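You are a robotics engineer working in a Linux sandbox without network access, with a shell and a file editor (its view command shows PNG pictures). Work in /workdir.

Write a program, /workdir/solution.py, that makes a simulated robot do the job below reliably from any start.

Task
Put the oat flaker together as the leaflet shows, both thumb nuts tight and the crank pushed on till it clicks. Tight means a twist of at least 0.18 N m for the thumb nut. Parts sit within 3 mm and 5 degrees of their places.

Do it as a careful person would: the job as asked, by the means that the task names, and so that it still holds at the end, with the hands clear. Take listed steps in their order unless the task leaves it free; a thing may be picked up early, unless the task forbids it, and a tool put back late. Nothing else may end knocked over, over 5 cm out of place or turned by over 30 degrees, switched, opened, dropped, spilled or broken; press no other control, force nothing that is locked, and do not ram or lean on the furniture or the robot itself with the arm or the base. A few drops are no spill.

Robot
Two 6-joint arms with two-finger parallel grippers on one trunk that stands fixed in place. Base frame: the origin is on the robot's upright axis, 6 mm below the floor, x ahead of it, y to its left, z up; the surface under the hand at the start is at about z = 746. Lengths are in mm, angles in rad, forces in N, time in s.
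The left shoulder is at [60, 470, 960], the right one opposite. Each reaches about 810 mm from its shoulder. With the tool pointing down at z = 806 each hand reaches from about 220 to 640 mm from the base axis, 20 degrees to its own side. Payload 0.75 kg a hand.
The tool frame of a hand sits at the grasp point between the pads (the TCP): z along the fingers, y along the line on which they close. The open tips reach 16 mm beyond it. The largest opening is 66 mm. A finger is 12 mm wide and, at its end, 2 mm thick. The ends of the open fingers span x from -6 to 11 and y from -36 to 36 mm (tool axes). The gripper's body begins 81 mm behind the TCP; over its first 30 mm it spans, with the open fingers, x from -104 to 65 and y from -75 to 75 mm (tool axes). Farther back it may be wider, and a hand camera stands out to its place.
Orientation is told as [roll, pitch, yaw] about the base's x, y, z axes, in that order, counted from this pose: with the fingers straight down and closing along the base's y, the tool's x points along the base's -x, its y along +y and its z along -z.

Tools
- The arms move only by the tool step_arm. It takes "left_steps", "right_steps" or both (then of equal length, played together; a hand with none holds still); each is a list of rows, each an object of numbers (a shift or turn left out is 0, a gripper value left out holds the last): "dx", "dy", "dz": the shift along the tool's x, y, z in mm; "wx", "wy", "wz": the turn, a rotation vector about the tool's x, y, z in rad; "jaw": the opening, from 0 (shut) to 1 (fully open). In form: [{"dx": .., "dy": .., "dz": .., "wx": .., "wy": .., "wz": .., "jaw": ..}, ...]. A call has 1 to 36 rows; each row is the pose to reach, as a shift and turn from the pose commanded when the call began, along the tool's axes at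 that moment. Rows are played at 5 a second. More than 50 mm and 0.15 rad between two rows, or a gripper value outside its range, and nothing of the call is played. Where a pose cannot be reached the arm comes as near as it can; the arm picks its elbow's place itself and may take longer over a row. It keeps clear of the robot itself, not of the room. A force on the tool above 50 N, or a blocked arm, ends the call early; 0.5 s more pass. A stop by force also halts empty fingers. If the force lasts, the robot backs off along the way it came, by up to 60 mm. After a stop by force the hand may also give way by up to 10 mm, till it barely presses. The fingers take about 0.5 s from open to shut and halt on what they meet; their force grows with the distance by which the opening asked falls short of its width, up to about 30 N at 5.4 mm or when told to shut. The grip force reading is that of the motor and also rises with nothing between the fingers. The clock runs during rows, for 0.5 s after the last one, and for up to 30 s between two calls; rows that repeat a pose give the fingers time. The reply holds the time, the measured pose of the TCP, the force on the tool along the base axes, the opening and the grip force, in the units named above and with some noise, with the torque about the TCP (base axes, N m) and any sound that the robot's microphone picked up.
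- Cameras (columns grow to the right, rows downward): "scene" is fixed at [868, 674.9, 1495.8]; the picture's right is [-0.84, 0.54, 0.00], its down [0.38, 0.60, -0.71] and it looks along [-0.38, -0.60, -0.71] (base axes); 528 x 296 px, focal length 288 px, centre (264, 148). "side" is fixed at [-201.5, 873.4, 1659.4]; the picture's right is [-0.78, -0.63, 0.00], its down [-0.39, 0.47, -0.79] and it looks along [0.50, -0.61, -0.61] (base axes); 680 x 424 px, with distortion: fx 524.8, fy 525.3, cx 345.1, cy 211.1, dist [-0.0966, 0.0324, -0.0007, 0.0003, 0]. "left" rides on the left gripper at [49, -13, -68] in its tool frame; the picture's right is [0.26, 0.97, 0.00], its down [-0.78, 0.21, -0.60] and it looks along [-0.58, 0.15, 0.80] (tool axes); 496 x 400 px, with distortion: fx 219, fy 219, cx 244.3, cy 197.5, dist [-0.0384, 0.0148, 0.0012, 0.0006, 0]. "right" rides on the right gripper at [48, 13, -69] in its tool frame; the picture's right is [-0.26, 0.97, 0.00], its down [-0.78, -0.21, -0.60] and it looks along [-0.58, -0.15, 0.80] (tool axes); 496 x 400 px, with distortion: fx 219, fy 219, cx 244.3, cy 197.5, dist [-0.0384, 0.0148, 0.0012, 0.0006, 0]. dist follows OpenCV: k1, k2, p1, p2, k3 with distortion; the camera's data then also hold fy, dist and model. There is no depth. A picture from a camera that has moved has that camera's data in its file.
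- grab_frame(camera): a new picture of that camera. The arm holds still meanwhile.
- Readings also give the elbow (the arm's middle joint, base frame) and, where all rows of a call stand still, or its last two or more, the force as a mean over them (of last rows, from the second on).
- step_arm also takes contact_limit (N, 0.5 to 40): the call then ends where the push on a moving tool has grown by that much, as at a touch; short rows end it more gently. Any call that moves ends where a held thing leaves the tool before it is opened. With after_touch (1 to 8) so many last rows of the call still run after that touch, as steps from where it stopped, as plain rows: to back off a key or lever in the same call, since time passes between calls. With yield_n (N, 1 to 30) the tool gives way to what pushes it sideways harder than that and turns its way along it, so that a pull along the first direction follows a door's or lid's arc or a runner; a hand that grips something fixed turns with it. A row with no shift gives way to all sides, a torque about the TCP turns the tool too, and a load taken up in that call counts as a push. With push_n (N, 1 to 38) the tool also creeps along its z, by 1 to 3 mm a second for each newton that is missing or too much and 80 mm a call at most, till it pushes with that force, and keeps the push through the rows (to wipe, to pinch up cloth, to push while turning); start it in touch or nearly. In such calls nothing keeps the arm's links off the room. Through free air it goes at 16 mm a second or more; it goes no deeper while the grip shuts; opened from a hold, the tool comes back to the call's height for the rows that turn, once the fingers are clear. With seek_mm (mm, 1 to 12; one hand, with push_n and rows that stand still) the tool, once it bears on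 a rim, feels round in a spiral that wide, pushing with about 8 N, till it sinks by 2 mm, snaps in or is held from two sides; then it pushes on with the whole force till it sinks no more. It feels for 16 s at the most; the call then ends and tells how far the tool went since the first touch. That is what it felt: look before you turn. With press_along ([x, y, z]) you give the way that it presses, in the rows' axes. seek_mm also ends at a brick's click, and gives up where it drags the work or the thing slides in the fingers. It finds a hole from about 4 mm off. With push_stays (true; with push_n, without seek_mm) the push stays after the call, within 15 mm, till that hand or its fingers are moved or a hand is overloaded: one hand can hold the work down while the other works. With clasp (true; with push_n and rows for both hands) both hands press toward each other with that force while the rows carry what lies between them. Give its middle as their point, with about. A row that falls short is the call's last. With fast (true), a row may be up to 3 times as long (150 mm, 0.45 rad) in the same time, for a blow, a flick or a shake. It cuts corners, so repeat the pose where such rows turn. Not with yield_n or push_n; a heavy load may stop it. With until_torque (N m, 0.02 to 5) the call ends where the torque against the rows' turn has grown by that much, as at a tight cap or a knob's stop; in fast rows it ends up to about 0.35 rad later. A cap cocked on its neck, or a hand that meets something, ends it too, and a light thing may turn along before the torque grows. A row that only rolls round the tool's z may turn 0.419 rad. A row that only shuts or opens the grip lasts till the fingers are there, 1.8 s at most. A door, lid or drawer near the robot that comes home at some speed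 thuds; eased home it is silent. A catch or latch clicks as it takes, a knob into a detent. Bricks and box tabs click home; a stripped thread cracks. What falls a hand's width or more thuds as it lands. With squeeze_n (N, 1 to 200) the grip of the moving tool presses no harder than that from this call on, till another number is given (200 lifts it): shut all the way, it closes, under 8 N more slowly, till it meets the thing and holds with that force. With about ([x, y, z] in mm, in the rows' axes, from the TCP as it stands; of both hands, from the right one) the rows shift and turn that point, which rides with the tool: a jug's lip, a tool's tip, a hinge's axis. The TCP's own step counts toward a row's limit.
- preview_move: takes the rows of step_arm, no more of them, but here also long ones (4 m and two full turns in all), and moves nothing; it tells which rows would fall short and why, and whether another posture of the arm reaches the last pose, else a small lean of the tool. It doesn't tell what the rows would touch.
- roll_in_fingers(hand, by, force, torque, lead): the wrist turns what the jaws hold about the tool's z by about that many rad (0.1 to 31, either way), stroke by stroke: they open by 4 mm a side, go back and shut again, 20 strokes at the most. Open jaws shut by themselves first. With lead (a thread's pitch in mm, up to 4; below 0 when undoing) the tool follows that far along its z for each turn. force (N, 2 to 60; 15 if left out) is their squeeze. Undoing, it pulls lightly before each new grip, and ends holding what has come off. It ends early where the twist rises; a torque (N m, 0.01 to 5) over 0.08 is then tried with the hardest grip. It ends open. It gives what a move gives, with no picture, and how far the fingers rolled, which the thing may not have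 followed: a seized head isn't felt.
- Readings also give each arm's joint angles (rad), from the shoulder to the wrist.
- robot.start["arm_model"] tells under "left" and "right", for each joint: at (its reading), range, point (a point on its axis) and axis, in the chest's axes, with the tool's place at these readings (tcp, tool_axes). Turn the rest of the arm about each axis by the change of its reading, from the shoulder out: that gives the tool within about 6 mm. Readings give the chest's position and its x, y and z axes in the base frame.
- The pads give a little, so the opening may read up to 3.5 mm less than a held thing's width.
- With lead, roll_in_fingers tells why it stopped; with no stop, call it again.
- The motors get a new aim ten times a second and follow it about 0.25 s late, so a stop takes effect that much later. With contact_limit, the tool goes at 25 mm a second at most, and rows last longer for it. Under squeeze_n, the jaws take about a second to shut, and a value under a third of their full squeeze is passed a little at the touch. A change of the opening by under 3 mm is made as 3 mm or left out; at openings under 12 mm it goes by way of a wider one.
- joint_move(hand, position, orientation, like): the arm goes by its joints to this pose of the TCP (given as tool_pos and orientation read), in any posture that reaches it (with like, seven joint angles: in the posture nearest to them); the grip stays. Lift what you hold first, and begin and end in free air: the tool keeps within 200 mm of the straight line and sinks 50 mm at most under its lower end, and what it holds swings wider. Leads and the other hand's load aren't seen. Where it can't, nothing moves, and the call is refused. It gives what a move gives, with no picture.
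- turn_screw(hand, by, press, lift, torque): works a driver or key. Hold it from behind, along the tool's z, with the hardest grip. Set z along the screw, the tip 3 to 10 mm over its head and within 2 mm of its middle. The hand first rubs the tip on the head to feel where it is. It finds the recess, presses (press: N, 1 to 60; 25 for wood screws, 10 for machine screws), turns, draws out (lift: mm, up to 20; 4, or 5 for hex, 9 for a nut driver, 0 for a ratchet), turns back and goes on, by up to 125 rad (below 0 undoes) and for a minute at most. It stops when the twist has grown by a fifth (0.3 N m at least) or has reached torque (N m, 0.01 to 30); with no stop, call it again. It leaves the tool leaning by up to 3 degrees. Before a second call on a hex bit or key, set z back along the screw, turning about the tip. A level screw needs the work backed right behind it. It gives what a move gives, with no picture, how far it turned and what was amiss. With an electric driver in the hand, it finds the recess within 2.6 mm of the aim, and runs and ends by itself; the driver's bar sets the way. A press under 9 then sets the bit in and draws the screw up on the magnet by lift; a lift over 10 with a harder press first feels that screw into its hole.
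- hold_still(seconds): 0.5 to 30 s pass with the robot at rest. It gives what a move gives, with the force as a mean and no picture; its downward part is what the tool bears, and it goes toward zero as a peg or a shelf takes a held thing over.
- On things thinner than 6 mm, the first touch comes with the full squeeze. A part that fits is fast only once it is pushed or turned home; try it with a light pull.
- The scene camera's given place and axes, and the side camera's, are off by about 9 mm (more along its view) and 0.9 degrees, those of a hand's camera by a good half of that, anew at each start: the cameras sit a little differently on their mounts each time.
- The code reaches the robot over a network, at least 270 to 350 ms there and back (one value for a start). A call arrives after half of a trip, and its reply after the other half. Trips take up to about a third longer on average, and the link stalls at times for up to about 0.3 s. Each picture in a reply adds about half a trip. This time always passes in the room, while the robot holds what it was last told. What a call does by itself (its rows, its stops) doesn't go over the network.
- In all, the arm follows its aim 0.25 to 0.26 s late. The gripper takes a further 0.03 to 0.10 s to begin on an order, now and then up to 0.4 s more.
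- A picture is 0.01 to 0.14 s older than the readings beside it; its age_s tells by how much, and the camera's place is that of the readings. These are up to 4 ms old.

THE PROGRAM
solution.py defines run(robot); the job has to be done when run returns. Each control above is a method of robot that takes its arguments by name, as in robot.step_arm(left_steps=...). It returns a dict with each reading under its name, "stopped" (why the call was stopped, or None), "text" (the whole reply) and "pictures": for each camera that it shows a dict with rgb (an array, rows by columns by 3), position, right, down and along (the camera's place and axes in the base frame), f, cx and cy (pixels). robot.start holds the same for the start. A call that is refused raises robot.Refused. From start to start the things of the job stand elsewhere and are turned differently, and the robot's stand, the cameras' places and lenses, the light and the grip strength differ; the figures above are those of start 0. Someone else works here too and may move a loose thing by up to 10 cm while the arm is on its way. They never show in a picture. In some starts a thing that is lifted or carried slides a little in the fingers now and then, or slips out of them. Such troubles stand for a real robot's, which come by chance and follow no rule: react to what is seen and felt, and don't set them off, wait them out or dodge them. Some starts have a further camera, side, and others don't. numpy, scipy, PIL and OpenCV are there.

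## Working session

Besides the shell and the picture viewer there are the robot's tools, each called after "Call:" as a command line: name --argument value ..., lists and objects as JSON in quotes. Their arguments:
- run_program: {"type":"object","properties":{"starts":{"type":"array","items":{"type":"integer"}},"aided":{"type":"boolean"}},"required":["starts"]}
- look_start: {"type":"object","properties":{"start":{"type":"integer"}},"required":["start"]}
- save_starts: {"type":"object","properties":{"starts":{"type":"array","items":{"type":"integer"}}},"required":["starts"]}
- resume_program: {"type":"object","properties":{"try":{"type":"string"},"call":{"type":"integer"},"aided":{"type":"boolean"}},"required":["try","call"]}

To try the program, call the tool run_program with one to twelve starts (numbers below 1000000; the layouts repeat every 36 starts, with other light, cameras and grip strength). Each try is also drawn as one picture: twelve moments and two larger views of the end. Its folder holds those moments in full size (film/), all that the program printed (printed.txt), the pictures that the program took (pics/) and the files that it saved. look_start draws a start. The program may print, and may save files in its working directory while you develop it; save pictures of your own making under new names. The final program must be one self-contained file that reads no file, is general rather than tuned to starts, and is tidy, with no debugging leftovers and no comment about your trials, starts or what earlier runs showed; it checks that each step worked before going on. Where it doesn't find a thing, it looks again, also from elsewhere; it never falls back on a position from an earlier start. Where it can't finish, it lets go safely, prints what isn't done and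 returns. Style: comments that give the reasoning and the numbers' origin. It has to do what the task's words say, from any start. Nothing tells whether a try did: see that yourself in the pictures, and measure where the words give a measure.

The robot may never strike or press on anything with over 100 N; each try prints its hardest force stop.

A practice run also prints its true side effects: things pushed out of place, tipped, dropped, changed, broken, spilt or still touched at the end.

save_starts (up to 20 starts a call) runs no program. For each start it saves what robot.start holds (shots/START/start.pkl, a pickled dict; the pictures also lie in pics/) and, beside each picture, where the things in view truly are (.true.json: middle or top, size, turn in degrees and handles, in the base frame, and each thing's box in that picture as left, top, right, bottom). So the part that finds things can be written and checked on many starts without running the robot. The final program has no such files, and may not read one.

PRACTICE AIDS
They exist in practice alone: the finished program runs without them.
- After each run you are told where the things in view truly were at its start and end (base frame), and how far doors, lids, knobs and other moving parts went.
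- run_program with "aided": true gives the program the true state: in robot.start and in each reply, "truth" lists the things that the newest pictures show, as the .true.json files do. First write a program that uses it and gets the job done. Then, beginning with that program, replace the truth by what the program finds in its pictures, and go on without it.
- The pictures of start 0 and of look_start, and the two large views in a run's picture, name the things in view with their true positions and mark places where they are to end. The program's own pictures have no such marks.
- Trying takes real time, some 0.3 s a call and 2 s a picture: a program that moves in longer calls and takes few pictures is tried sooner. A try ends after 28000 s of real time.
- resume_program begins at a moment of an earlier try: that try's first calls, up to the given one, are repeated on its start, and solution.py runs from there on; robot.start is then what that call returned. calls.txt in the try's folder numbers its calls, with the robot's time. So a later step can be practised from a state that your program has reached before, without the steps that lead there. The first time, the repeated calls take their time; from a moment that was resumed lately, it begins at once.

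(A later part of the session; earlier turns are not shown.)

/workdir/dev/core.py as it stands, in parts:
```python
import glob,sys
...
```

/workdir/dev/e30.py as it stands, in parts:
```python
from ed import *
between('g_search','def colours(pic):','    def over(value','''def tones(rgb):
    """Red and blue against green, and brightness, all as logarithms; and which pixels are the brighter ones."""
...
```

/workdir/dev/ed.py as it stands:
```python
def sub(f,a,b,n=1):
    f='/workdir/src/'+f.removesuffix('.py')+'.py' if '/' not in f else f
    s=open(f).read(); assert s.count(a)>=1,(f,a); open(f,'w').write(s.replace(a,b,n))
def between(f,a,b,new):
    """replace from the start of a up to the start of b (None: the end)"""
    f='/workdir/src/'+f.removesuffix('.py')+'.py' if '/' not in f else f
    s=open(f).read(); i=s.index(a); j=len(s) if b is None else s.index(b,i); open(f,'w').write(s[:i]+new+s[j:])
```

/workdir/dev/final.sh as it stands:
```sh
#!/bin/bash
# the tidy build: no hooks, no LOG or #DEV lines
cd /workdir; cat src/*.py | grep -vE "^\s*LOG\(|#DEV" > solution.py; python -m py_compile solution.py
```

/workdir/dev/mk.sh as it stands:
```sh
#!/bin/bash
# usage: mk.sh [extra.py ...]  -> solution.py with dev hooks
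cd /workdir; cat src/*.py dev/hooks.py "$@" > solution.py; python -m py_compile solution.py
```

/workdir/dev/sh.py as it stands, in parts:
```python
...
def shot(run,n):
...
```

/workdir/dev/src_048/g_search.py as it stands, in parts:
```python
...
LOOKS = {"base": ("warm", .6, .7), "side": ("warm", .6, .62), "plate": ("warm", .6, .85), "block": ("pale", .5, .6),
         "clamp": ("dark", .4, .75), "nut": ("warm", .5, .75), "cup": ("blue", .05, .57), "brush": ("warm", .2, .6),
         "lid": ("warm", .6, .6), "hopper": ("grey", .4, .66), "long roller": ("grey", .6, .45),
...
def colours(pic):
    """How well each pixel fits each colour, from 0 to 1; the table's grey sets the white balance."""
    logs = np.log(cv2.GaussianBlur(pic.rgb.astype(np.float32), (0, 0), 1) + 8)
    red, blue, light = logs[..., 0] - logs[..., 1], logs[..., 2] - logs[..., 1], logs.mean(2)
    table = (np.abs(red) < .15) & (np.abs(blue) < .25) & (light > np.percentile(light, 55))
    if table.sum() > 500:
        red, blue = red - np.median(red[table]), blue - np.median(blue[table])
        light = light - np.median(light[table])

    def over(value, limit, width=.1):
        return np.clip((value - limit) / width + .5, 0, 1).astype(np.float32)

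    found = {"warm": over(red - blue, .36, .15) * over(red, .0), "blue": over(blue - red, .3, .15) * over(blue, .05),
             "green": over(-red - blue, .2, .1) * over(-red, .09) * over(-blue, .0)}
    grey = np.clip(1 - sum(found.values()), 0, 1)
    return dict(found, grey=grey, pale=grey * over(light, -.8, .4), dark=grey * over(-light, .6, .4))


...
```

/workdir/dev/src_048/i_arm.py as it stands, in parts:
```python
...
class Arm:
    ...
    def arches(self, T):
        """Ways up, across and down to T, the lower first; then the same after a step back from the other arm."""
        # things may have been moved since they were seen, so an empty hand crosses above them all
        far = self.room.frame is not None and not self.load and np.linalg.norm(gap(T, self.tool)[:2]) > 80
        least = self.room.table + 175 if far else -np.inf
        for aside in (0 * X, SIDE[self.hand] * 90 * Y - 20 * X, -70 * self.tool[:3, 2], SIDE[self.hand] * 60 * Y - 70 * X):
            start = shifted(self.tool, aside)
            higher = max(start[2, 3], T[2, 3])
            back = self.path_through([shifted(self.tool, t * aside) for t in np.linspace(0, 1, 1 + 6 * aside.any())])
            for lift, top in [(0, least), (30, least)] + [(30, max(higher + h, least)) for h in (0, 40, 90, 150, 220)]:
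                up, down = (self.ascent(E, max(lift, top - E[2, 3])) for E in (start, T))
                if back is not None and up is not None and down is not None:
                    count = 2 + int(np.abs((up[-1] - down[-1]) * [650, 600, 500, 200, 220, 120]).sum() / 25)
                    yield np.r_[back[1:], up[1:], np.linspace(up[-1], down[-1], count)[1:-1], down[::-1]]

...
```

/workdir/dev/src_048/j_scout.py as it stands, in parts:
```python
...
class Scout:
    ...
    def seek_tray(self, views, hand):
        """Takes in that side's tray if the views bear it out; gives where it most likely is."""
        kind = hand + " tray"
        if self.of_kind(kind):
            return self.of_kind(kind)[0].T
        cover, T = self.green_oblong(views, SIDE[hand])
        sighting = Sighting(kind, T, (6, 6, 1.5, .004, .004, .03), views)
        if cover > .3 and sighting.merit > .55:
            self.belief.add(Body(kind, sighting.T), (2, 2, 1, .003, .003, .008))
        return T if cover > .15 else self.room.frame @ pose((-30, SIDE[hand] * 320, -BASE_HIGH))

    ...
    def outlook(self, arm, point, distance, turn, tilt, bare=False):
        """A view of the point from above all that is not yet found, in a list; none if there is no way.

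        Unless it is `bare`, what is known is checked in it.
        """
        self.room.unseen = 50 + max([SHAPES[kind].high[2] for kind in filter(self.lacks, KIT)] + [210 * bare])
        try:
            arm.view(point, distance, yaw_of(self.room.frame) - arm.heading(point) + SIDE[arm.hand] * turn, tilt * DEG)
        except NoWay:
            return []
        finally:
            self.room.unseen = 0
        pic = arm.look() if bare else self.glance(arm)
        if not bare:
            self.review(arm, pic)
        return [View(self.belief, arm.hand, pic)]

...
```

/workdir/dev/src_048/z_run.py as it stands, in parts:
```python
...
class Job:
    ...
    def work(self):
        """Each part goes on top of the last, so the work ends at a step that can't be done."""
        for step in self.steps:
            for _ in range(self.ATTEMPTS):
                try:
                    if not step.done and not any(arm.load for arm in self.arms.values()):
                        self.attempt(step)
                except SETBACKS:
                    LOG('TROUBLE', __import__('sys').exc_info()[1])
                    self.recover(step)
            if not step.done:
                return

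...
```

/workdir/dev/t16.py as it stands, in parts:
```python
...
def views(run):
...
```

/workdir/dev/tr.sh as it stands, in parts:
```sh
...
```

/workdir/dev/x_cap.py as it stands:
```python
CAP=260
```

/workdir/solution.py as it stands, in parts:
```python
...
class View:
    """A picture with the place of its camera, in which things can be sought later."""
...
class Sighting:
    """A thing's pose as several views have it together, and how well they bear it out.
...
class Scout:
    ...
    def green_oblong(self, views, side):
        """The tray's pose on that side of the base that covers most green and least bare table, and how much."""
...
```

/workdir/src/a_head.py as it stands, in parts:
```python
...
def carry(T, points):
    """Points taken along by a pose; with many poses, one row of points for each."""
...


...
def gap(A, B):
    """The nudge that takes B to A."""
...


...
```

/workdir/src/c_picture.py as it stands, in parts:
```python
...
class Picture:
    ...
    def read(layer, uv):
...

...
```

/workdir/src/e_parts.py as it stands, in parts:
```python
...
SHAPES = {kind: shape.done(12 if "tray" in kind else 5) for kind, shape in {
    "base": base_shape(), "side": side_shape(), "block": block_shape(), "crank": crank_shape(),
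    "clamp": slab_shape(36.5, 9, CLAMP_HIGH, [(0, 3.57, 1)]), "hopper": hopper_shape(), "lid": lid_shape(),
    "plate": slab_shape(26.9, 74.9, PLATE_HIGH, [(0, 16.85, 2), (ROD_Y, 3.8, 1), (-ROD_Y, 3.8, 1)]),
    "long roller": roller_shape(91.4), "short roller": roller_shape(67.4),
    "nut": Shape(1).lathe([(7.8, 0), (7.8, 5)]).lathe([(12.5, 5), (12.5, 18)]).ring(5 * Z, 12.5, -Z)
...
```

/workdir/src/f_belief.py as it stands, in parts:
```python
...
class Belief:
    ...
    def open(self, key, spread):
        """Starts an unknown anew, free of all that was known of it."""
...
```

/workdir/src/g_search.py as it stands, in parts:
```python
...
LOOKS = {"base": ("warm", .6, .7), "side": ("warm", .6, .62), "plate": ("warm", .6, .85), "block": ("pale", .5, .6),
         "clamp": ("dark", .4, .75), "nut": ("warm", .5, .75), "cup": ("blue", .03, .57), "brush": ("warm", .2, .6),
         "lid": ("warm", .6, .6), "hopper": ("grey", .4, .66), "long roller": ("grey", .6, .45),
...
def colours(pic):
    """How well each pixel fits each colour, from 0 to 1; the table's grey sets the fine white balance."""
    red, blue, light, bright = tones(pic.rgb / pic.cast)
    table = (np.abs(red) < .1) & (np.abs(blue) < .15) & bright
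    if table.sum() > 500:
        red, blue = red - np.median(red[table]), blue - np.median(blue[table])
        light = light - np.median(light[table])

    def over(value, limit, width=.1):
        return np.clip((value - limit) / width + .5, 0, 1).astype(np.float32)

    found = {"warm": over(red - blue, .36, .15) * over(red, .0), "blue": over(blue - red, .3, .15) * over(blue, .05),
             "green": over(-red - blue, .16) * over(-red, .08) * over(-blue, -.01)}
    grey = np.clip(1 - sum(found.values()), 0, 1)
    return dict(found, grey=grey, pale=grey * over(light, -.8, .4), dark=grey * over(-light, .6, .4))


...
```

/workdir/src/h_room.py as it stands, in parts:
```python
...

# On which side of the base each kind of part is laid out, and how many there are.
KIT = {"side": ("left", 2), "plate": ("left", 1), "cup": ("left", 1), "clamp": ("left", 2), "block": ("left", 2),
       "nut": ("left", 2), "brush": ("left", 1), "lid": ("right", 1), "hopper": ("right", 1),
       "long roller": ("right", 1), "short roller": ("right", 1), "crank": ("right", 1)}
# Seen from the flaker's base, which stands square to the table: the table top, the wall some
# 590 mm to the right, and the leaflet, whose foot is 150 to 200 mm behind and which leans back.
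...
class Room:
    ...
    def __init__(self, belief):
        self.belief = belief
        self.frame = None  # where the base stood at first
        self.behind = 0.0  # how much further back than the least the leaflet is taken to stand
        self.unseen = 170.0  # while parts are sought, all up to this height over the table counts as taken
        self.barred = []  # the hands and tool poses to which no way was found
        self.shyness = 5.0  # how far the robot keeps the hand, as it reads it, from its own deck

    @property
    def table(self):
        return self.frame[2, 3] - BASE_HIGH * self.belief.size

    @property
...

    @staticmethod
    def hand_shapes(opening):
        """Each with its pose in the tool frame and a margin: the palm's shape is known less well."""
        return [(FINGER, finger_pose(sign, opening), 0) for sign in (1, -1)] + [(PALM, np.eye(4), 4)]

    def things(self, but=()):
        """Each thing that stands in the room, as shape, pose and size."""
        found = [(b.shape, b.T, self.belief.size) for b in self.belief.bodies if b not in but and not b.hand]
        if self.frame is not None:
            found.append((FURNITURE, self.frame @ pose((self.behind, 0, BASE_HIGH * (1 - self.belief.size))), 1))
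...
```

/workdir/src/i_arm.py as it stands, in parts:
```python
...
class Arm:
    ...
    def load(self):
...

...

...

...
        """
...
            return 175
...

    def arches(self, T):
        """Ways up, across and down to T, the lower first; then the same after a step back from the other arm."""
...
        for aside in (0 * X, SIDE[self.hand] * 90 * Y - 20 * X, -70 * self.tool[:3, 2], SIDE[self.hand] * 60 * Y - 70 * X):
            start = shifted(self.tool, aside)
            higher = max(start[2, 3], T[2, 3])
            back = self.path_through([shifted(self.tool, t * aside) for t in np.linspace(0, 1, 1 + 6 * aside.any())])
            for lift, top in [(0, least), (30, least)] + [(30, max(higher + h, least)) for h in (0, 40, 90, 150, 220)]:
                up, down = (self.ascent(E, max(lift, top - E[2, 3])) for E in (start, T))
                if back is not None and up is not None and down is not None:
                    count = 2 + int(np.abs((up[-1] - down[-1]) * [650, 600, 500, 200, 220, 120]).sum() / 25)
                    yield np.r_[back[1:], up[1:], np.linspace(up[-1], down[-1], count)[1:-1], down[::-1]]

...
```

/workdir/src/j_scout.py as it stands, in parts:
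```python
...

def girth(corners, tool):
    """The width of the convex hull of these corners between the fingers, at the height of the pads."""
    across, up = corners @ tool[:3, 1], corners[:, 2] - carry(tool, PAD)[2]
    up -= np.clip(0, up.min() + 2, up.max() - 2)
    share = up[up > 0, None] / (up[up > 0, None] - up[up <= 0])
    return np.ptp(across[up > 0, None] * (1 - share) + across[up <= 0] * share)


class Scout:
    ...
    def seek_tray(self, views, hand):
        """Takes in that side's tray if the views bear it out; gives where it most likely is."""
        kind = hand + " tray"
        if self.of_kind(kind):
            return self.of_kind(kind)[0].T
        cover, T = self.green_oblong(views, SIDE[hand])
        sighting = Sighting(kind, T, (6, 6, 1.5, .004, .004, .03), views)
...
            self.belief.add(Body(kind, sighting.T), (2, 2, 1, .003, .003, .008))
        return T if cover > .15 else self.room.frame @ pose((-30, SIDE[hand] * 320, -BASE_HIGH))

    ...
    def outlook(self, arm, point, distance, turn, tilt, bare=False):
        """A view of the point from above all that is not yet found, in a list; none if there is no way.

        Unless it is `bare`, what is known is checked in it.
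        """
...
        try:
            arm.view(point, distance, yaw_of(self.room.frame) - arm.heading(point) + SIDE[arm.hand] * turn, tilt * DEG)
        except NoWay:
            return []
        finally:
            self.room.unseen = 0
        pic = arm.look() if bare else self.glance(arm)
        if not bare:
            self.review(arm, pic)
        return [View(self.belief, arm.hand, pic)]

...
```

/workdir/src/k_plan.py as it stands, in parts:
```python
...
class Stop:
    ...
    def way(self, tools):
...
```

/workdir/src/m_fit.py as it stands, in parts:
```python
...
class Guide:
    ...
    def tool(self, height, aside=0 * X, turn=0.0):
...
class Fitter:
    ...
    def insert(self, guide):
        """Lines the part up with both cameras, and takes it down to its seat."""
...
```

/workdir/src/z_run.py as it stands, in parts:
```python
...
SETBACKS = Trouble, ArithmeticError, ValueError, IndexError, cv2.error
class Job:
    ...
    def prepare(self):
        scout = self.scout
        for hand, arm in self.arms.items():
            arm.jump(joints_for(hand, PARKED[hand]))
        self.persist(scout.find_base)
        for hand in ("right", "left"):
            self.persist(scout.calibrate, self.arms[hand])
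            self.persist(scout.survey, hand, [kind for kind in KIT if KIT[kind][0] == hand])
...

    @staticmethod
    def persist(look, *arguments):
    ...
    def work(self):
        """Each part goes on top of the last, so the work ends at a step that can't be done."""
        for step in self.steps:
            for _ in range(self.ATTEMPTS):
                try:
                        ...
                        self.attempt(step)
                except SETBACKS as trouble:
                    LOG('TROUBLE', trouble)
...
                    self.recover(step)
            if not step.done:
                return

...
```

View /workdir/dev/m.png

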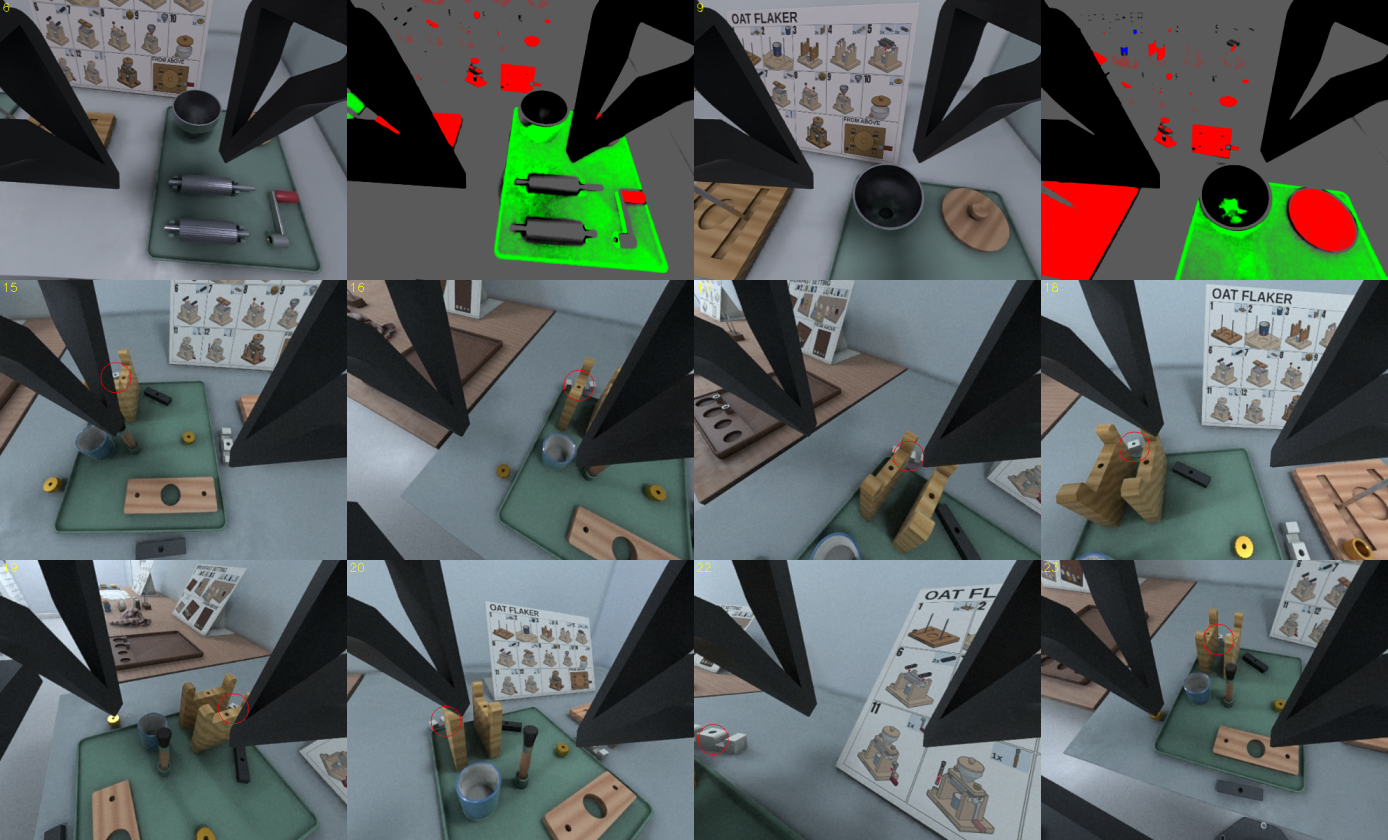

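```bash
cd /workdir && grep -n "cast_of\|def tones" src/*.py | head; cat > dev/e31.py <<'E'
from ed import *
sub('g_search','over(-red - blue, .2, .1) * over(-red, .09) * over(-blue, .0)','over(-red - blue, .16) * over(-red, .08) * over(-blue, -.01)')
sub('g_search','"cup": ("blue", .05, .57)','"cup": ("blue", .03, .57)')
sub('j_scout','if cover > .3 and sighting.merit > .55:','if cover > .05 and sighting.merit > (.55 if cover > .3 else .85):')
sub('j_scout','self.room.unseen = 50 + max([SHAPES[kind].high[2] for kind in filter(self.lacks, KIT)] + [210 * bare])','self.room.unseen = 50 + max(self.room.missing, 210 * bare)')
s=open('/workdir/src/j_scout.py').read()
i=s.index('# On which side of the base each kind'); j=s.index('def girth')
kit=s[i:j].rstrip('\n')+'\n'
open('/workdir/src/j_scout.py','w').write(s[:i]+s[j:])
sub('h_room','# Seen from the flaker\'s base, which stands',kit+'# Seen from the flaker\'s base, which stands')
sub('h_room','''    @staticmethod
    def hand_shapes''','''    @property
    def missing(self):
        """The height of the tallest part that is not yet found."""
        kinds = [body.kind for body in self.belief.bodies]
        return max([SHAPES[kind].high[2] for kind, (_, count) in KIT.items() if kinds.count(kind) < count], default=0)

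    @staticmethod
    def hand_shapes''')
between('i_arm','        # things may have been moved since they were seen, so an empty','        for aside in (0 * X','''        far = self.room.frame is not None and np.linalg.norm(gap(T, self.tool)[:2]) > 80
        least = self.room.table + self.headway() if far else -np.inf
''')
sub('i_arm','''    def arches(self, T):''','''    def headway(self):
        """How high the tool crosses the table, whatever is known to be in the way.

        Things may have been moved since they were seen, so an empty hand keeps above them all.  A load is
        carried just after a look about, and keeps above the parts that are not yet found.
        """
        if not self.load:
            return 175
        hang = self.tool[2, 3] - carry(self.tool @ self.load.T, self.load.shape.hull)[:, 2].min()
        return self.room.missing + hang + 20 if self.room.missing else -np.inf

    def arches(self, T):''')
sub('z_run','''KIT[kind][0] == hand])
''','''KIT[kind][0] == hand])
        # a low part may be hidden behind others for now, but a tall one should be known before anything is carried
        if self.room.missing > 40:
            self.persist(scout.find_again)
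''')
sub('z_run','''                except SETBACKS:
                    LOG('TROUBLE', __import__('sys').exc_info()[1])
''','''                except SETBACKS as trouble:
                    LOG('TROUBLE', trouble)
                    print(f"Setback with the {step.name}: {trouble}")
''')
E
cd dev && python e31.py && cd .. && sed -n 1,22p src/h_room.py && sed -n 1,10p src/j_scout.py && python - <<'E'
import sys; sys.path.insert(0,'/workdir/dev')
from core import *
print({k:(float(SHAPES[k].low[2]),float(SHAPES[k].high[2])) for k in KIT})
E
dev/final.sh && python dev/lint.py; cat src/m_fit.py
```

```text
src/g_search.py:14:def tones(rgb):
src/g_search.py:21:def cast_of(pic):
src/i_arm.py:271:            self.casts.append(cast_of(pic))


# ---------------------------------------------------------------- keeping clear

# On which side of the base each kind of part is laid out, and how many there are.
KIT = {"side": ("left", 2), "plate": ("left", 1), "cup": ("left", 1), "clamp": ("left", 2), "block": ("left", 2),
       "nut": ("left", 2), "brush": ("left", 1), "lid": ("right", 1), "hopper": ("right", 1),
       "long roller": ("right", 1), "short roller": ("right", 1), "crank": ("right", 1)}
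# Seen from the flaker's base, which stands square to the table: the table top, the wall some
# 590 mm to the right, and the leaflet, whose foot is 150 to 200 mm behind and which leans back.
LEAFLET = 158
FURNITURE = (Shape().box((-900, 900), (-900, 1200), (-200, -BASE_HIGH))
             .box((-900, 900), (-900, -555), (-200, 900))
             .solid([(x, y, z) for y in (-305, 280) for x, z in ((LEAFLET, -24), (265, 270), (500, 270), (500, -24))])
             .done(500))
PARKED = {hand: pose((340, 376 * SIDE[hand], 1070), FINGERS_DOWN) for hand in HANDS}
LIMB = 38.0  # the radius of forearm and elbow
HAND_POINTS = np.r_[PALM.bones[::5], [(0, sign * y, z) for sign in (1, -1) for y, z in ((36, 16), (49, -16), (60, -40))]]


def apart(a, poses, size, b, T, other_size, cap):
    """How far shape a, in each of the poses, stays from shape b at T; at most `cap`."""


# ---------------------------------------------------------------- seeing the work

def girth(corners, tool):
    """The width of the convex hull of these corners between the fingers, at the height of the pads."""
    across, up = corners @ tool[:3, 1], corners[:, 2] - carry(tool, PAD)[2]
    up -= np.clip(0, up.min() + 2, up.max() - 2)
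    share = up[up > 0, None] / (up[up > 0, None] - up[up <= 0])
    return np.ptp(across[up > 0, None] * (1 - share) + across[up <= 0] * share)
{'side': (0.0, 115.4), 'plate': (0.0, 14.0), 'cup': (0.0, 52.0), 'clamp': (0.0, 16.0), 'block': (0.0, 19.6), 'nut': (0.0, 18.0), 'brush': (0.0, 115.0), 'lid': (0.0, 37.0), 'hopper': (0.0, 86.0), 'long roller': (-16.573774507074425, 16.57377450707443), 'short roller': (-16.573774507074425, 16.57377450707443), 'crank': (-82.52922145155317, 10.529221451553166)}
blank runs []
sections [(24, 3), (106, 3), (259, 3), (489, 3), (564, 3), (753, 3), (934, 3), (1128, 3), (1259, 3), (1574, 3), (1932, 3), (2154, 3), (2227, 3), (2527, 3), (2647, 3), (2760, 3)]


# ---------------------------------------------------------------- handling the parts

class Guide:
    """The straight way of a held part into its seat.  Heights count from the seat, along that way.

    The arm is soft, so a part that bears on something just stays behind its aim, at about 0.7 N a mm.
    """

    def __init__(self, fitter, arm, step, seat):
        self.fitter, self.scout, self.arm, self.step, self.body = fitter, fitter.scout, arm, step, arm.load
        self.seat = shifted(inv(self.scout.base.T) @ seat, -step.drop * step.way)
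        self.rims = [rim * arm.belief.size for rim in step.rims]
        self.aside = 0 * X  # how far the way was felt to lie from where it was seen

    def tool(self, height, aside=0 * X, turn=0.0):
        offset = np.r_[height * self.step.way + self.aside + aside, turn * self.step.way]
        return self.scout.base.T @ nudge(self.seat, offset) @ inv(self.body.T)

    @property
    def place(self):
        return gap(inv(self.scout.base.T) @ self.arm.belief.where(self.body), self.seat)[:3]

    @property
    def reached(self):
        return self.place @ self.step.way

    @property
    def stiff(self):
        """The direction across the way in which the arm is stiffest: toward its shoulder, or up."""
        way, out = self.step.way, (self.arm.tool[:3, 3] - SHOULDER[self.arm.hand]) @ self.scout.base.T[:3, :3]
        return unit(np.cross(way, np.cross(Z, out)))

    def push(self, height):
        self.arm.belief.jolt(self.scout.flaker, (.7, .7, .1, .001, .001, .007))
        self.arm.slide(self.tool(height), 2 if abs(self.reached - height) < 15 else 4, free=False, rest=1)

    def stir(self, reach, force):
        """Rubs the part lightly over what it bears on, till it sinks.

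        The arm is too soft round its waist to drag a part that way against friction.  So the part
        is shaken the stiff way, and while it slides it also drifts across, to one side and the other.
        """
        arm, way, stall, stiff, base = self.arm, self.step.way, self.reached, self.stiff, self.scout.base.T[:3, :3]
        for rows in np.arange(1, 81).reshape(-1, 8):
            drifts = np.interp(rows, (0, 16, 48, 80), (0, .45, -.9, .9))[:, None] * np.cross(way, stiff)
            path = arm.path_through([
                self.tool(stall, reach * (drift + math.sin(i * math.pi / 4) * stiff), .006 * reach * math.sin(i / 2))
                for i, drift in zip(rows, drifts)])
            if path is None:
                return
            arm.send([aim + arm.lead(-force * base @ way) for aim in arm.aims_for(path)[0]])
            LOG('   at', self.place)
            if self.reached < stall - 1.5:
                self.aside = self.place - self.reached * way
                return

    def lift(self, height):
        """Goes straight back from where the part is."""
        self.aside = self.place - self.reached * self.step.way
        self.push(height)
        self.aside = 0 * X

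    def feel(self, rim):
        """The height of the rod's top, found by setting a nut down on it halfway between its hole and its edge."""
        self.aside = 5 * self.stiff
        self.arm.approach(self.tool(rim + 6), 1.5, across=self.step.way)
        self.push(rim - 4.5)
        felt = self.reached
        self.lift(max(rim, felt) + 7)
        LOG('FELT', '%.1f' % (felt - rim))
        return np.clip(felt, rim - 3.5, rim + 5)

    def enter(self, seen, *observers):
        """Gets the part past a rim, whose height is seen to about 3 mm.

        For a nut's short way in that is too rough, and its head would sink nearly as far beside the rod.
        """
        depth, nut = min(10, seen - self.step.drop + 2), self.step.kind == "nut"
        for again, reach in enumerate((4, -4, 5.5, -5.5)):
            self.aside = 0 * X
            self.arm.approach(self.tool(seen + 7), 3)
            self.fitter.check_load(self.arm, *observers)
            self.scout.confirm()
            rim = self.feel(seen) if nut else seen
            self.arm.approach(self.tool(max(rim, seen) + 4), 1, across=self.step.way)
            self.push(rim - 5)
            stall = self.reached
            if stall > rim - 3 or again:
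                self.stir(reach, 2.5)
            second = rim - self.reached  #DEV
            self.push(rim - depth)
            LOG('ENTRY', self.step.name, again, 'depth %.1f/%.1f/%.1f of %.1f aside %.1f' % (rim - stall, second, rim - self.reached, depth, np.linalg.norm(np.cross(self.place, self.step.way))))
            if self.reached < np.clip(stall, rim, rim + 4) - .45 * depth:
                # a round part may have turned in the fingers and gone past its guide
                if nut or self.step.kind == "brush":
                    self.fitter.check_load(self.arm, *observers)
                    LOG('ONROD', self.place)
                if np.linalg.norm(np.cross(self.place, self.step.way)) < (4.5 if nut else 8):
                    return
            self.lift(seen + 9)
        raise Trouble(f"the {self.step.name} doesn't find its way in")

    def peck(self, reach):
        """Sets the part down anew, each time further aside, as rubbing may drag a loose guide along; says if it sank."""
        stall = self.reached
        for share in (0, .5, -.5, 1.1, -1.1):
            self.aside = share * reach * X
            self.push(stall + 3)
            if not share:
                self.fitter.check_load(self.arm)
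            self.push(stall - 6)
            LOG('   peck', share * reach, self.place)
            if self.reached < stall - 2.5:
                return True
        self.aside = 0 * X
        return False

    def lower(self, height):
        """Goes down the guide in stages, on which a part may cock or catch on a side's posts."""
        for reach in (2, -2.5, 3, -2, 0):
            stages = np.linspace(self.reached, height, 2 + int(abs(self.reached - height) / 25))
            for stage in stages[1:]:
                if self.reached > stage + 1:
                    self.push(stage)
                if self.reached > stage + 4:
                    break
            else:
                return
            LOG('JAM', self.step.name, self.reached, stage)
            if reach and not self.peck(reach):
                self.stir(reach, 3.5)
        # from a little way up it may still settle by its own weight
        if self.reached > height + 25:
            raise Trouble(f"the {self.step.name} jams on its way down")


class Fitter:
    """Takes parts up, sets them down and fits them."""

    # how a part may have gone astray in the fingers: along the pads, round them, or any way
    SLIPS = (8, .5, 8, .01, .04, .01), (4, 2, 4, .08, .25, .08), (10, 6, 10, .25, .35, .25)

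    def __init__(self, scout):
        self.scout, self.belief, self.room, self.arms = scout, scout.belief, scout.room, scout.arms
        self.taken_from = self.taken_with = None  # the part's pose and the tool's at the last grip

    def opening_for(self, tool, body, width, least, most):
        """The opening that is halfway between a part and what stands beside it, on the way to or from `tool`."""
        way, spares = np.array([withdrawn(tool, back) for back in (0, 10, 25)]), np.arange(least, 2 * most + 3, 3)
        gaps = np.array([self.room.beside(way, width + spare, self.room.things([body]), 1).min() for spare in spares])
        free = (gaps > gaps[0] - .7) & (self.scout.straddle(tool[None], width + spares) < 3)
        return min(66, width + max(least, spares[np.argmin(np.r_[free[1:], 0])] / 2))

    def take(self, leg):
        arm, body, scout = self.arms[leg.hand], leg.body, self.scout
        wanted, views = inv(body.T) @ leg.tool, []
        self.arms[OTHER[leg.hand]].park()
        arm.opening = self.opening_for(leg.tool, body, leg.span, 7, 30)
        arm.travel(withdrawn(leg.tool, 55))
        self.belief.loosen(body, (2.5, 2.5, 1.5, .01, .01, .03))
        for back in (22, 0):
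            pic = scout.glance(arm)
            scout.review(arm, pic)
            scout.confirm()
            views.append(View(self.belief, arm.hand, pic))
            arm.approach(withdrawn(body.T @ wanted, back), 2 + back / 10)
        # the thin cup gives when it is held across, and then clings to the fingertips
        arm.squeeze = Arm.LIGHT if body.kind == "cup" and leg.width > 12 else Arm.FULL
        arm.grip(0)
        width = arm.width + .45  # as the pads give
        if scout.reconsider(body, views, body.T @ leg.grip, width):
            raise Trouble(f"the {body.kind} lies on another face than it seemed")
        # by a tray's rim, which is 6 mm thick, the fingers may have got that as well
        if not -4 < width - leg.width < (3.3 if scout.straddle(arm.tool[None], width + 6)[0] > 3 else 6.5):
            self.belief.loosen(body, (4, 4, 2, .05, .05, .1))
            raise Trouble(f"the fingers closed to {arm.width:.0f} mm on the {body.kind}")
        # the fingers square the part up to themselves, but leave it as it was within their plane
        offset = gap(inv(body.T @ wanted) @ arm.tool, np.eye(4)) * [1, 0, 1, 0, 1, 0]
        self.taken_from, self.taken_with, arm.hold = body.T, arm.tool, arm.width
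        body.T, body.hand = inv(leg.grip @ nudge(np.eye(4), offset)), arm.hand
        self.belief.open(body, (1, .8, 1, .03, .03 + self.belief.doubt(body)[3:5].max(), .04))
        arm.slide(shifted(arm.tool, leg.lift), 7, free=False)
        self.check_load(arm)
        return arm

    def check_load(self, arm, *observers):
        """Measures how the part sits in the fingers, in which it may have slid."""
        body = arm.load
        self.belief.loosen(body, (1, .2, 1, .01, .03, .01))
        seen = [self.scout.refresh(arm, self.scout.glance(arm), body, *self.SLIPS)]
        seen += [self.scout.refresh(viewer, self.scout.glance(viewer), body, *self.SLIPS * (not seen[0]))
                 for viewer in observers]
        if any(seen):
            return
        LOG('UNSEEN', body.kind, seen)
        if arm.width < .3 * arm.hold:
            arm.lose()
        if False in seen and body.kind != "brush":
            raise Trouble(f"the {body.kind} doesn't sit in the fingers as it should")

    def let_go(self, arm):
        body = arm.load
        opening = self.opening_for(arm.tool, body, arm.width + 2, 4, 14)
        self.belief.release(body, (1, 1, 2, .03, .03, .03))
        arm.grip(opening)
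        arm.withdraw()

    def set_down(self, arm, spot=None):
        """Stands the part that is held on the spot or, if the grip doesn't allow that, on any free one."""
        body, planner = arm.load, Planner(self.scout, arm.load)
        T = planner.best_pose([] if spot is None else [planner.stop_at(spot, spare=4)])
        for any_face in (False, True):
            T = planner.best_pose(planner.spots(any_face)) if T is None else T
        T = self.taken_with @ body.T if T is None else T
        self.arms[OTHER[arm.hand]].park()
        arm.travel(shifted(T, 35 * Z) @ inv(body.T))
        with contextlib.suppress(Trouble):
            self.check_load(arm)
        if arm.load:
            arm.approach(shifted(T, 5 * Z) @ inv(body.T), 2)
            arm.slide(shifted(T, -2 * Z) @ inv(body.T), 3, free=False)
            self.let_go(arm)
            flat = levelled(body.kind, body.T)
            flat[2, 3] += carry(T, body.shape.hull)[:, 2].min() - carry(flat, body.shape.hull)[:, 2].min()
            fall = np.linalg.norm(gap(flat, body.T)[3:])
            body.T = flat
            self.belief.open(body, (3 + 8 * fall, 3 + 8 * fall, 2, .02, .02, .05 + .3 * fall))
            self.scout.review(arm, self.scout.glance(arm))

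    def put_by(self, arm):
        """The last resort for a part that is held: straight down onto whatever is there."""
        for _ in range(4):
            arm.slide(shifted(arm.tool, -max(0, arm.gaps([arm.joints], 100)[0]) * Z), 6, free=False)
        self.let_go(arm)

    def offer(self, guide):
        """Brings the part before its guide."""
        self.arms[OTHER[guide.arm.hand]].park()
        guide.arm.travel(guide.tool(guide.rims[0] + 12))
        guide.step.body = guide.body

    def insert(self, guide):
        """Lines the part up with both cameras, and takes it down to its seat."""
        step, other = guide.step, self.arms[OTHER[guide.arm.hand]]
        if step.threads(self.scout, self.belief.where(guide.body)):
            step.body = guide.body
        else:
            self.offer(guide)
            self.scout.watch(other, guide.body)
            guide.enter(guide.rims[0], other)
            other.park()
        for rim in guide.rims[1:]:
            guide.lower(rim + 7)
            guide.enter(rim)
        guide.lower(step.drop)
        LOG('SEAT', step.name, 'height %.1f' % guide.reached)

    def verify(self, arm, step, height=0.0):
        """Checks that the part which was let go has come down to that height, from three sides if need be."""
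        scout, body, astray, votes = self.scout, step.body, [], []
        left_at, seats = body.T, step.poses(scout, height)
        seats = sorted(seats, key=lambda T: np.linalg.norm(gap(T, left_at)[3:]))[:24 if step.kind == "crank" else 1]
        for viewer in (arm, self.arms[OTHER[arm.hand]], arm):
            if votes:
                self.arms[OTHER[viewer.hand]].park()
                scout.watch(viewer, body)
            pic = scout.glance(viewer)
            scout.confirm()
            for T in seats + [left_at]:
                self.belief.rest_on(body, T, scout.base, (2, 2, 4, .04, .15 if step.kind == "crank" else .04, .07))
                votes.append(scout.refresh(viewer, pic, body))
                above, aside, angle = step.miss(scout, body.T)
                if votes[-1] or len(seats) < 2: LOG('VERIFY', step.name, votes[-1], 'up %.1f aside %.1f angle %.1f' % (above - height, aside, angle / DEG))  #DEV
                # a part that has missed its guide rests on a rim, at least 4 mm up or 5 degrees askew
                if votes[-1] and above < height + 3.2 and aside < 5 and angle < 4.5 * DEG:
                    return self.settle(body, seats[0] if T is left_at else T)
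                astray += [body.T] * bool(votes[-1])
        if not astray and False not in votes and step.miss(scout, left_at)[0] < step.drop + 4:
            return self.settle(body, seats[0])  # it was felt to go home, and no picture says otherwise
        step.body, body.fitted = None, False
        if astray:
            self.belief.rest_on(body, astray[-1], scout.base, (2, 2, 2, .04, .04, .04))
        else:
            scout.forget(body)
        raise Trouble(f"the {step.name} is not in its seat")

    def settle(self, body, T):
        self.belief.rest_on(body, T, self.scout.base, (.6, .6, 3, .01, .01, .01))
        body.fitted = True

    def clear(self, arm, step):
        """Gets a hand empty and away from the work, whatever has gone wrong."""
        if arm.load:
            T = self.belief.where(arm.load)
            if step.threads(self.scout, T):
                # pulled up, it might jam and take the flaker along
                step.body = arm.load
                return self.let_go(arm)
            if step.near(self.scout, T):
                out = max(0, step.mouth + 12 - step.miss(self.scout, T)[0]) * self.scout.base.T[:3, :3] @ step.way
                arm.slide(shifted(arm.tool, out), 4, free=False)
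            step.body = None
            # rollers and the brush are only safe in their holders
            return self.set_down(arm, self.taken_from if step.kind in ("long roller", "short roller", "brush") else None)
        if arm.opening < max(arm.width - 2, 1):
            arm.grip(arm.width + 10)
        if arm.gaps([arm.joints])[0] < 15:
            arm.withdraw()
```

```bash
cd /workdir/dev && python - <<'E'
from ed import *
sub('i_arm','self.room.missing + hang + 20','self.room.missing + hang + 30')
sub('h_room','"crank": ("right", 1)}\n','"crank": ("right", 1)}\n\n')
E
python t55.py | cut -c1-60; cd .. && dev/mk.sh && timeout 400 python dev/dry.py 4 9 2>&1 | tail -6 | cut -c1-250; echo "CAP=300" > dev/x_cap.py; dev/mk.sh dev/x_cap.py
```

```text
base          need 0.60 paint [0.9  0.94 0.98] red [0.19 0.2
side          need 0.60 paint [0.86 0.96 0.99] red [0.18 0.2
plate         need 0.60 paint [0.75 0.85 0.9 ] red [0.18 0.2
block         need 0.50 paint [0.8  0.92 0.97] red [0.01 0.0
clamp         need 0.40 paint [0.71 0.77 0.91] red [-0.05 -0
nut           need 0.50 paint [0.89 0.97 1.  ] red [0.13 0.2
cup           need 0.03 paint [0.03 0.06 0.15] red [-0.07  0
brush         need 0.20 paint [0.18 0.38 0.46] red [0.03 0.1
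lid           need 0.60 paint [0.97 1.   1.  ] red [0.19 0.2
hopper        need 0.40 paint [0.67 0.69 0.8 ] red [-0.08 -0
long roller   need 0.60 paint [0.83 0.86 0.92] red [-0.05 -0
short roller  need 0.60 paint [0.86 0.91 0.97] red [-0.04 -0
crank         need 0.30 paint [0.5  0.59 0.62] red [0.36 0.6
left tray     need 0.30 paint [0.89 0.92 0.96] red [-0.25 -0
right tray    need 0.30 paint [0.91 0.92 0.98] red [-0.26 -0
4 ok calls 697 sim 2052 cpu 46 legs 25 []  
9 ok calls 653 sim 1919 cpu 41 legs 20 [(7.5, 'clamp')]  
```

Call:
run_program --starts '[1012,37,45]' --aided true

```text
start 1012: the program ran to its end; ended at 300 s after 119 calls; force stops 0; side effects: fl side0 is still touched; picture: runs/050_start1012/film.png
truly, at the start (base frame, mm): flaker side middle [614.0, 247.0, 795.0], turned -98.0 degrees; bearing block middle [607.0, 120.0, 749.0], turned -98.0 degrees; bearing clamp middle [523.0, 118.0, 747.0], turned -57.0 degrees; flaker side middle [606.0, 189.0, 795.0], turned -98.0 degrees; bearing block middle [598.0, 56.0, 749.0], turned -98.0 degrees; bearing clamp middle [491.0, 71.0, 747.0], turned -98.0 degrees; flake cup middle [486.0, 256.0, 765.0], turned -177.0 degrees; top plate middle [393.0, 129.0, 746.0], turned -98.0 degrees; flaker brush middle [487.0, 188.0, 796.0], turned -98.0 degrees; short roller middle [310.0, -359.0, 760.0], turned 167.0 degrees; long roller middle [379.0, -386.0, 760.0], turned 167.0 degrees; hopper middle [535.0, -346.0, 781.0], turned -146.0 degrees; hopper lid middle [491.0, -513.0, 758.0], turned -103.0 degrees; thumb nut middle [405.0, 327.0, 745.0], turned -158.0 degrees; thumb nut middle [339.0, 269.0, 743.0], turned -89.0 degrees; crank middle [309.0, -499.0, 750.0], turned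 -13.0 degrees
truly, at the end (base frame, mm): flaker side middle [495.0, -88.0, 894.0], turned 82.0 degrees; bearing block middle [607.0, 120.0, 749.0], turned -98.0 degrees; bearing clamp middle [523.0, 118.0, 747.0], turned -57.0 degrees; flaker side middle [606.0, 189.0, 795.0], turned -98.0 degrees; bearing block middle [598.0, 56.0, 749.0], turned -98.0 degrees; bearing clamp middle [491.0, 71.0, 747.0], turned -98.0 degrees; flake cup middle [488.0, -142.0, 777.0], turned -124.0 degrees; top plate middle [393.0, 129.0, 746.0], turned -98.0 degrees; flaker brush middle [487.0, 188.0, 796.0], turned -98.0 degrees; short roller middle [310.0, -359.0, 760.0], turned 167.0 degrees; long roller middle [379.0, -386.0, 760.0], turned 167.0 degrees; hopper middle [535.0, -346.0, 781.0], turned -146.0 degrees; hopper lid middle [491.0, -513.0, 758.0], turned -103.0 degrees; thumb nut middle [405.0, 327.0, 745.0], turned -158.0 degrees; thumb nut middle [339.0, 269.0, 743.0], turned -89.0 degrees; crank middle [309.0, -499.0, 750.0], turned -13.0 degrees
capped

start 37: the simulator could not run this start; take another

start 45: the program ran to its end; ended at 307 s after 116 calls; force stops 0; side effects: none; picture: runs/050_start45/film.png
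truly, at the start (base frame, mm): flaker side middle [531.0, 396.0, 804.0], turned -84.0 degrees; bearing block middle [622.0, 406.0, 753.0], turned -154.0 degrees; bearing clamp middle [275.0, 238.0, 752.0], turned -170.0 degrees; flaker side middle [537.0, 338.0, 804.0], turned -84.0 degrees; bearing block middle [442.0, 130.0, 753.0], turned -89.0 degrees; bearing clamp middle [558.0, 284.0, 756.0], turned -27.0 degrees; flake cup middle [419.0, 375.0, 774.0], turned -84.0 degrees; top plate middle [346.0, 231.0, 755.0], turned -84.0 degrees; flaker brush middle [423.0, 309.0, 805.0], turned -84.0 degrees; short roller middle [391.0, -317.0, 770.0], turned -173.0 degrees; long roller middle [465.0, -320.0, 770.0], turned -173.0 degrees; hopper middle [558.0, -234.0, 790.0], turned -71.0 degrees; hopper lid middle [610.0, -401.0, 767.0], turned -83.0 degrees; thumb nut middle [345.0, 441.0, 753.0], turned -28.0 degrees; thumb nut middle [451.0, 206.0, 757.0], turned -115.0 degrees; crank middle [436.0, -448.0, 759.0], turned 7.0 degrees
truly, at the end (base frame, mm): flaker side middle [531.0, 396.0, 804.0], turned -84.0 degrees; bearing block middle [622.0, 406.0, 753.0], turned -154.0 degrees; bearing clamp middle [275.0, 238.0, 752.0], turned -170.0 degrees; flaker side middle [494.0, 43.0, 817.0], turned -84.0 degrees; bearing block middle [442.0, 130.0, 753.0], turned -89.0 degrees; bearing clamp middle [558.0, 284.0, 756.0], turned -27.0 degrees; flake cup middle [500.0, -10.0, 787.0], turned 0.0 degrees; top plate middle [346.0, 231.0, 755.0], turned -84.0 degrees; flaker brush middle [423.0, 309.0, 805.0], turned -84.0 degrees; short roller middle [391.0, -317.0, 770.0], turned -173.0 degrees; long roller middle [465.0, -320.0, 770.0], turned -173.0 degrees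; hopper middle [558.0, -234.0, 790.0], turned -71.0 degrees; hopper lid middle [610.0, -401.0, 767.0], turned -83.0 degrees; thumb nut middle [345.0, 441.0, 753.0], turned -28.0 degrees; thumb nut middle [451.0, 206.0, 757.0], turned -115.0 degrees; crank middle [436.0, -448.0, 759.0], turned 7.0 degrees
capped
```

```bash
cd /workdir; for r in 050_start1012 050_start45; do echo $r $(awk '/BODY/{printf "%s%s ",$4,($5~/^[a-z]/?$5:"")} /CHECKPOINT prepared/{print "| t",$2; exit}' runs/$r/log.txt); done; W=400 dev/tr.sh 050_start1012 050_start45; ls runs/050_start37 2>&1 | head -3
cat > dev/t56.py <<'E'
import sys; sys.path.insert(0,'/workdir/dev')
from sh import *
run='049_start37'; views=[]
for n in range(6,11):
    pic,hand,job=shot(run,n); views.append(View(job.belief,hand,pic))
    if n>=9:
        cover,T=job.scout.green_oblong(views[-6:],-1); s=Sighting('right tray',T,(6,6,1.5,.004,.004,.03),views[-6:]); print(n,hand,cover,s.merit)
E
python dev/t56.py; dev/final.sh && python dev/lint.py && wc -l solution.py && grep -nE "LOG|DEV|truth|open\(" solution.py | grep -v "belief.open\|def open\|self.open" | head; rm -rf dev/src_051; cp -r src dev/src_051; cp solution.py dev/final_051.py; python -c "print([(s,s%36) for s in range(1013,1040)])"
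```

```text
050_start1012 base righttray lid hopper longroller shortroller crank lefttray side side plate cup clamp clamp block block nut nut brush | t 113.7
050_start45 base righttray lid hopper longroller shortroller crank lefttray side side plate cup clamp clamp block nut nut brush block | t 164.2
== 050_start1012

== 050_start45

ls: cannot access 'runs/050_start37': No such file or directory
9 right 0.48719361424446106 0.9248023694673095
10 right 0.3894213140010834 0.9265035281701643
blank runs []
sections [(24, 3), (106, 3), (259, 3), (489, 3), (564, 3), (753, 3), (934, 3), (1128, 3), (1260, 3), (1575, 3), (1933, 3), (2155, 3), (2228, 3), (2528, 3), (2648, 3), (2761, 3)]
2895 solution.py
[(1013, 5), (1014, 6), (1015, 7), (1016, 8), (1017, 9), (1018, 10), (1019, 11), (1020, 12), (1021, 13), (1022, 14), (1023, 15), (1024, 16), (1025, 17), (1026, 18), (1027, 19), (1028, 20), (1029, 21), (1030, 22), (1031, 23), (1032, 24), (1033, 25), (1034, 26), (1035, 27), (1036, 28), (1037, 29), (1038, 30), (1039, 31)]
```

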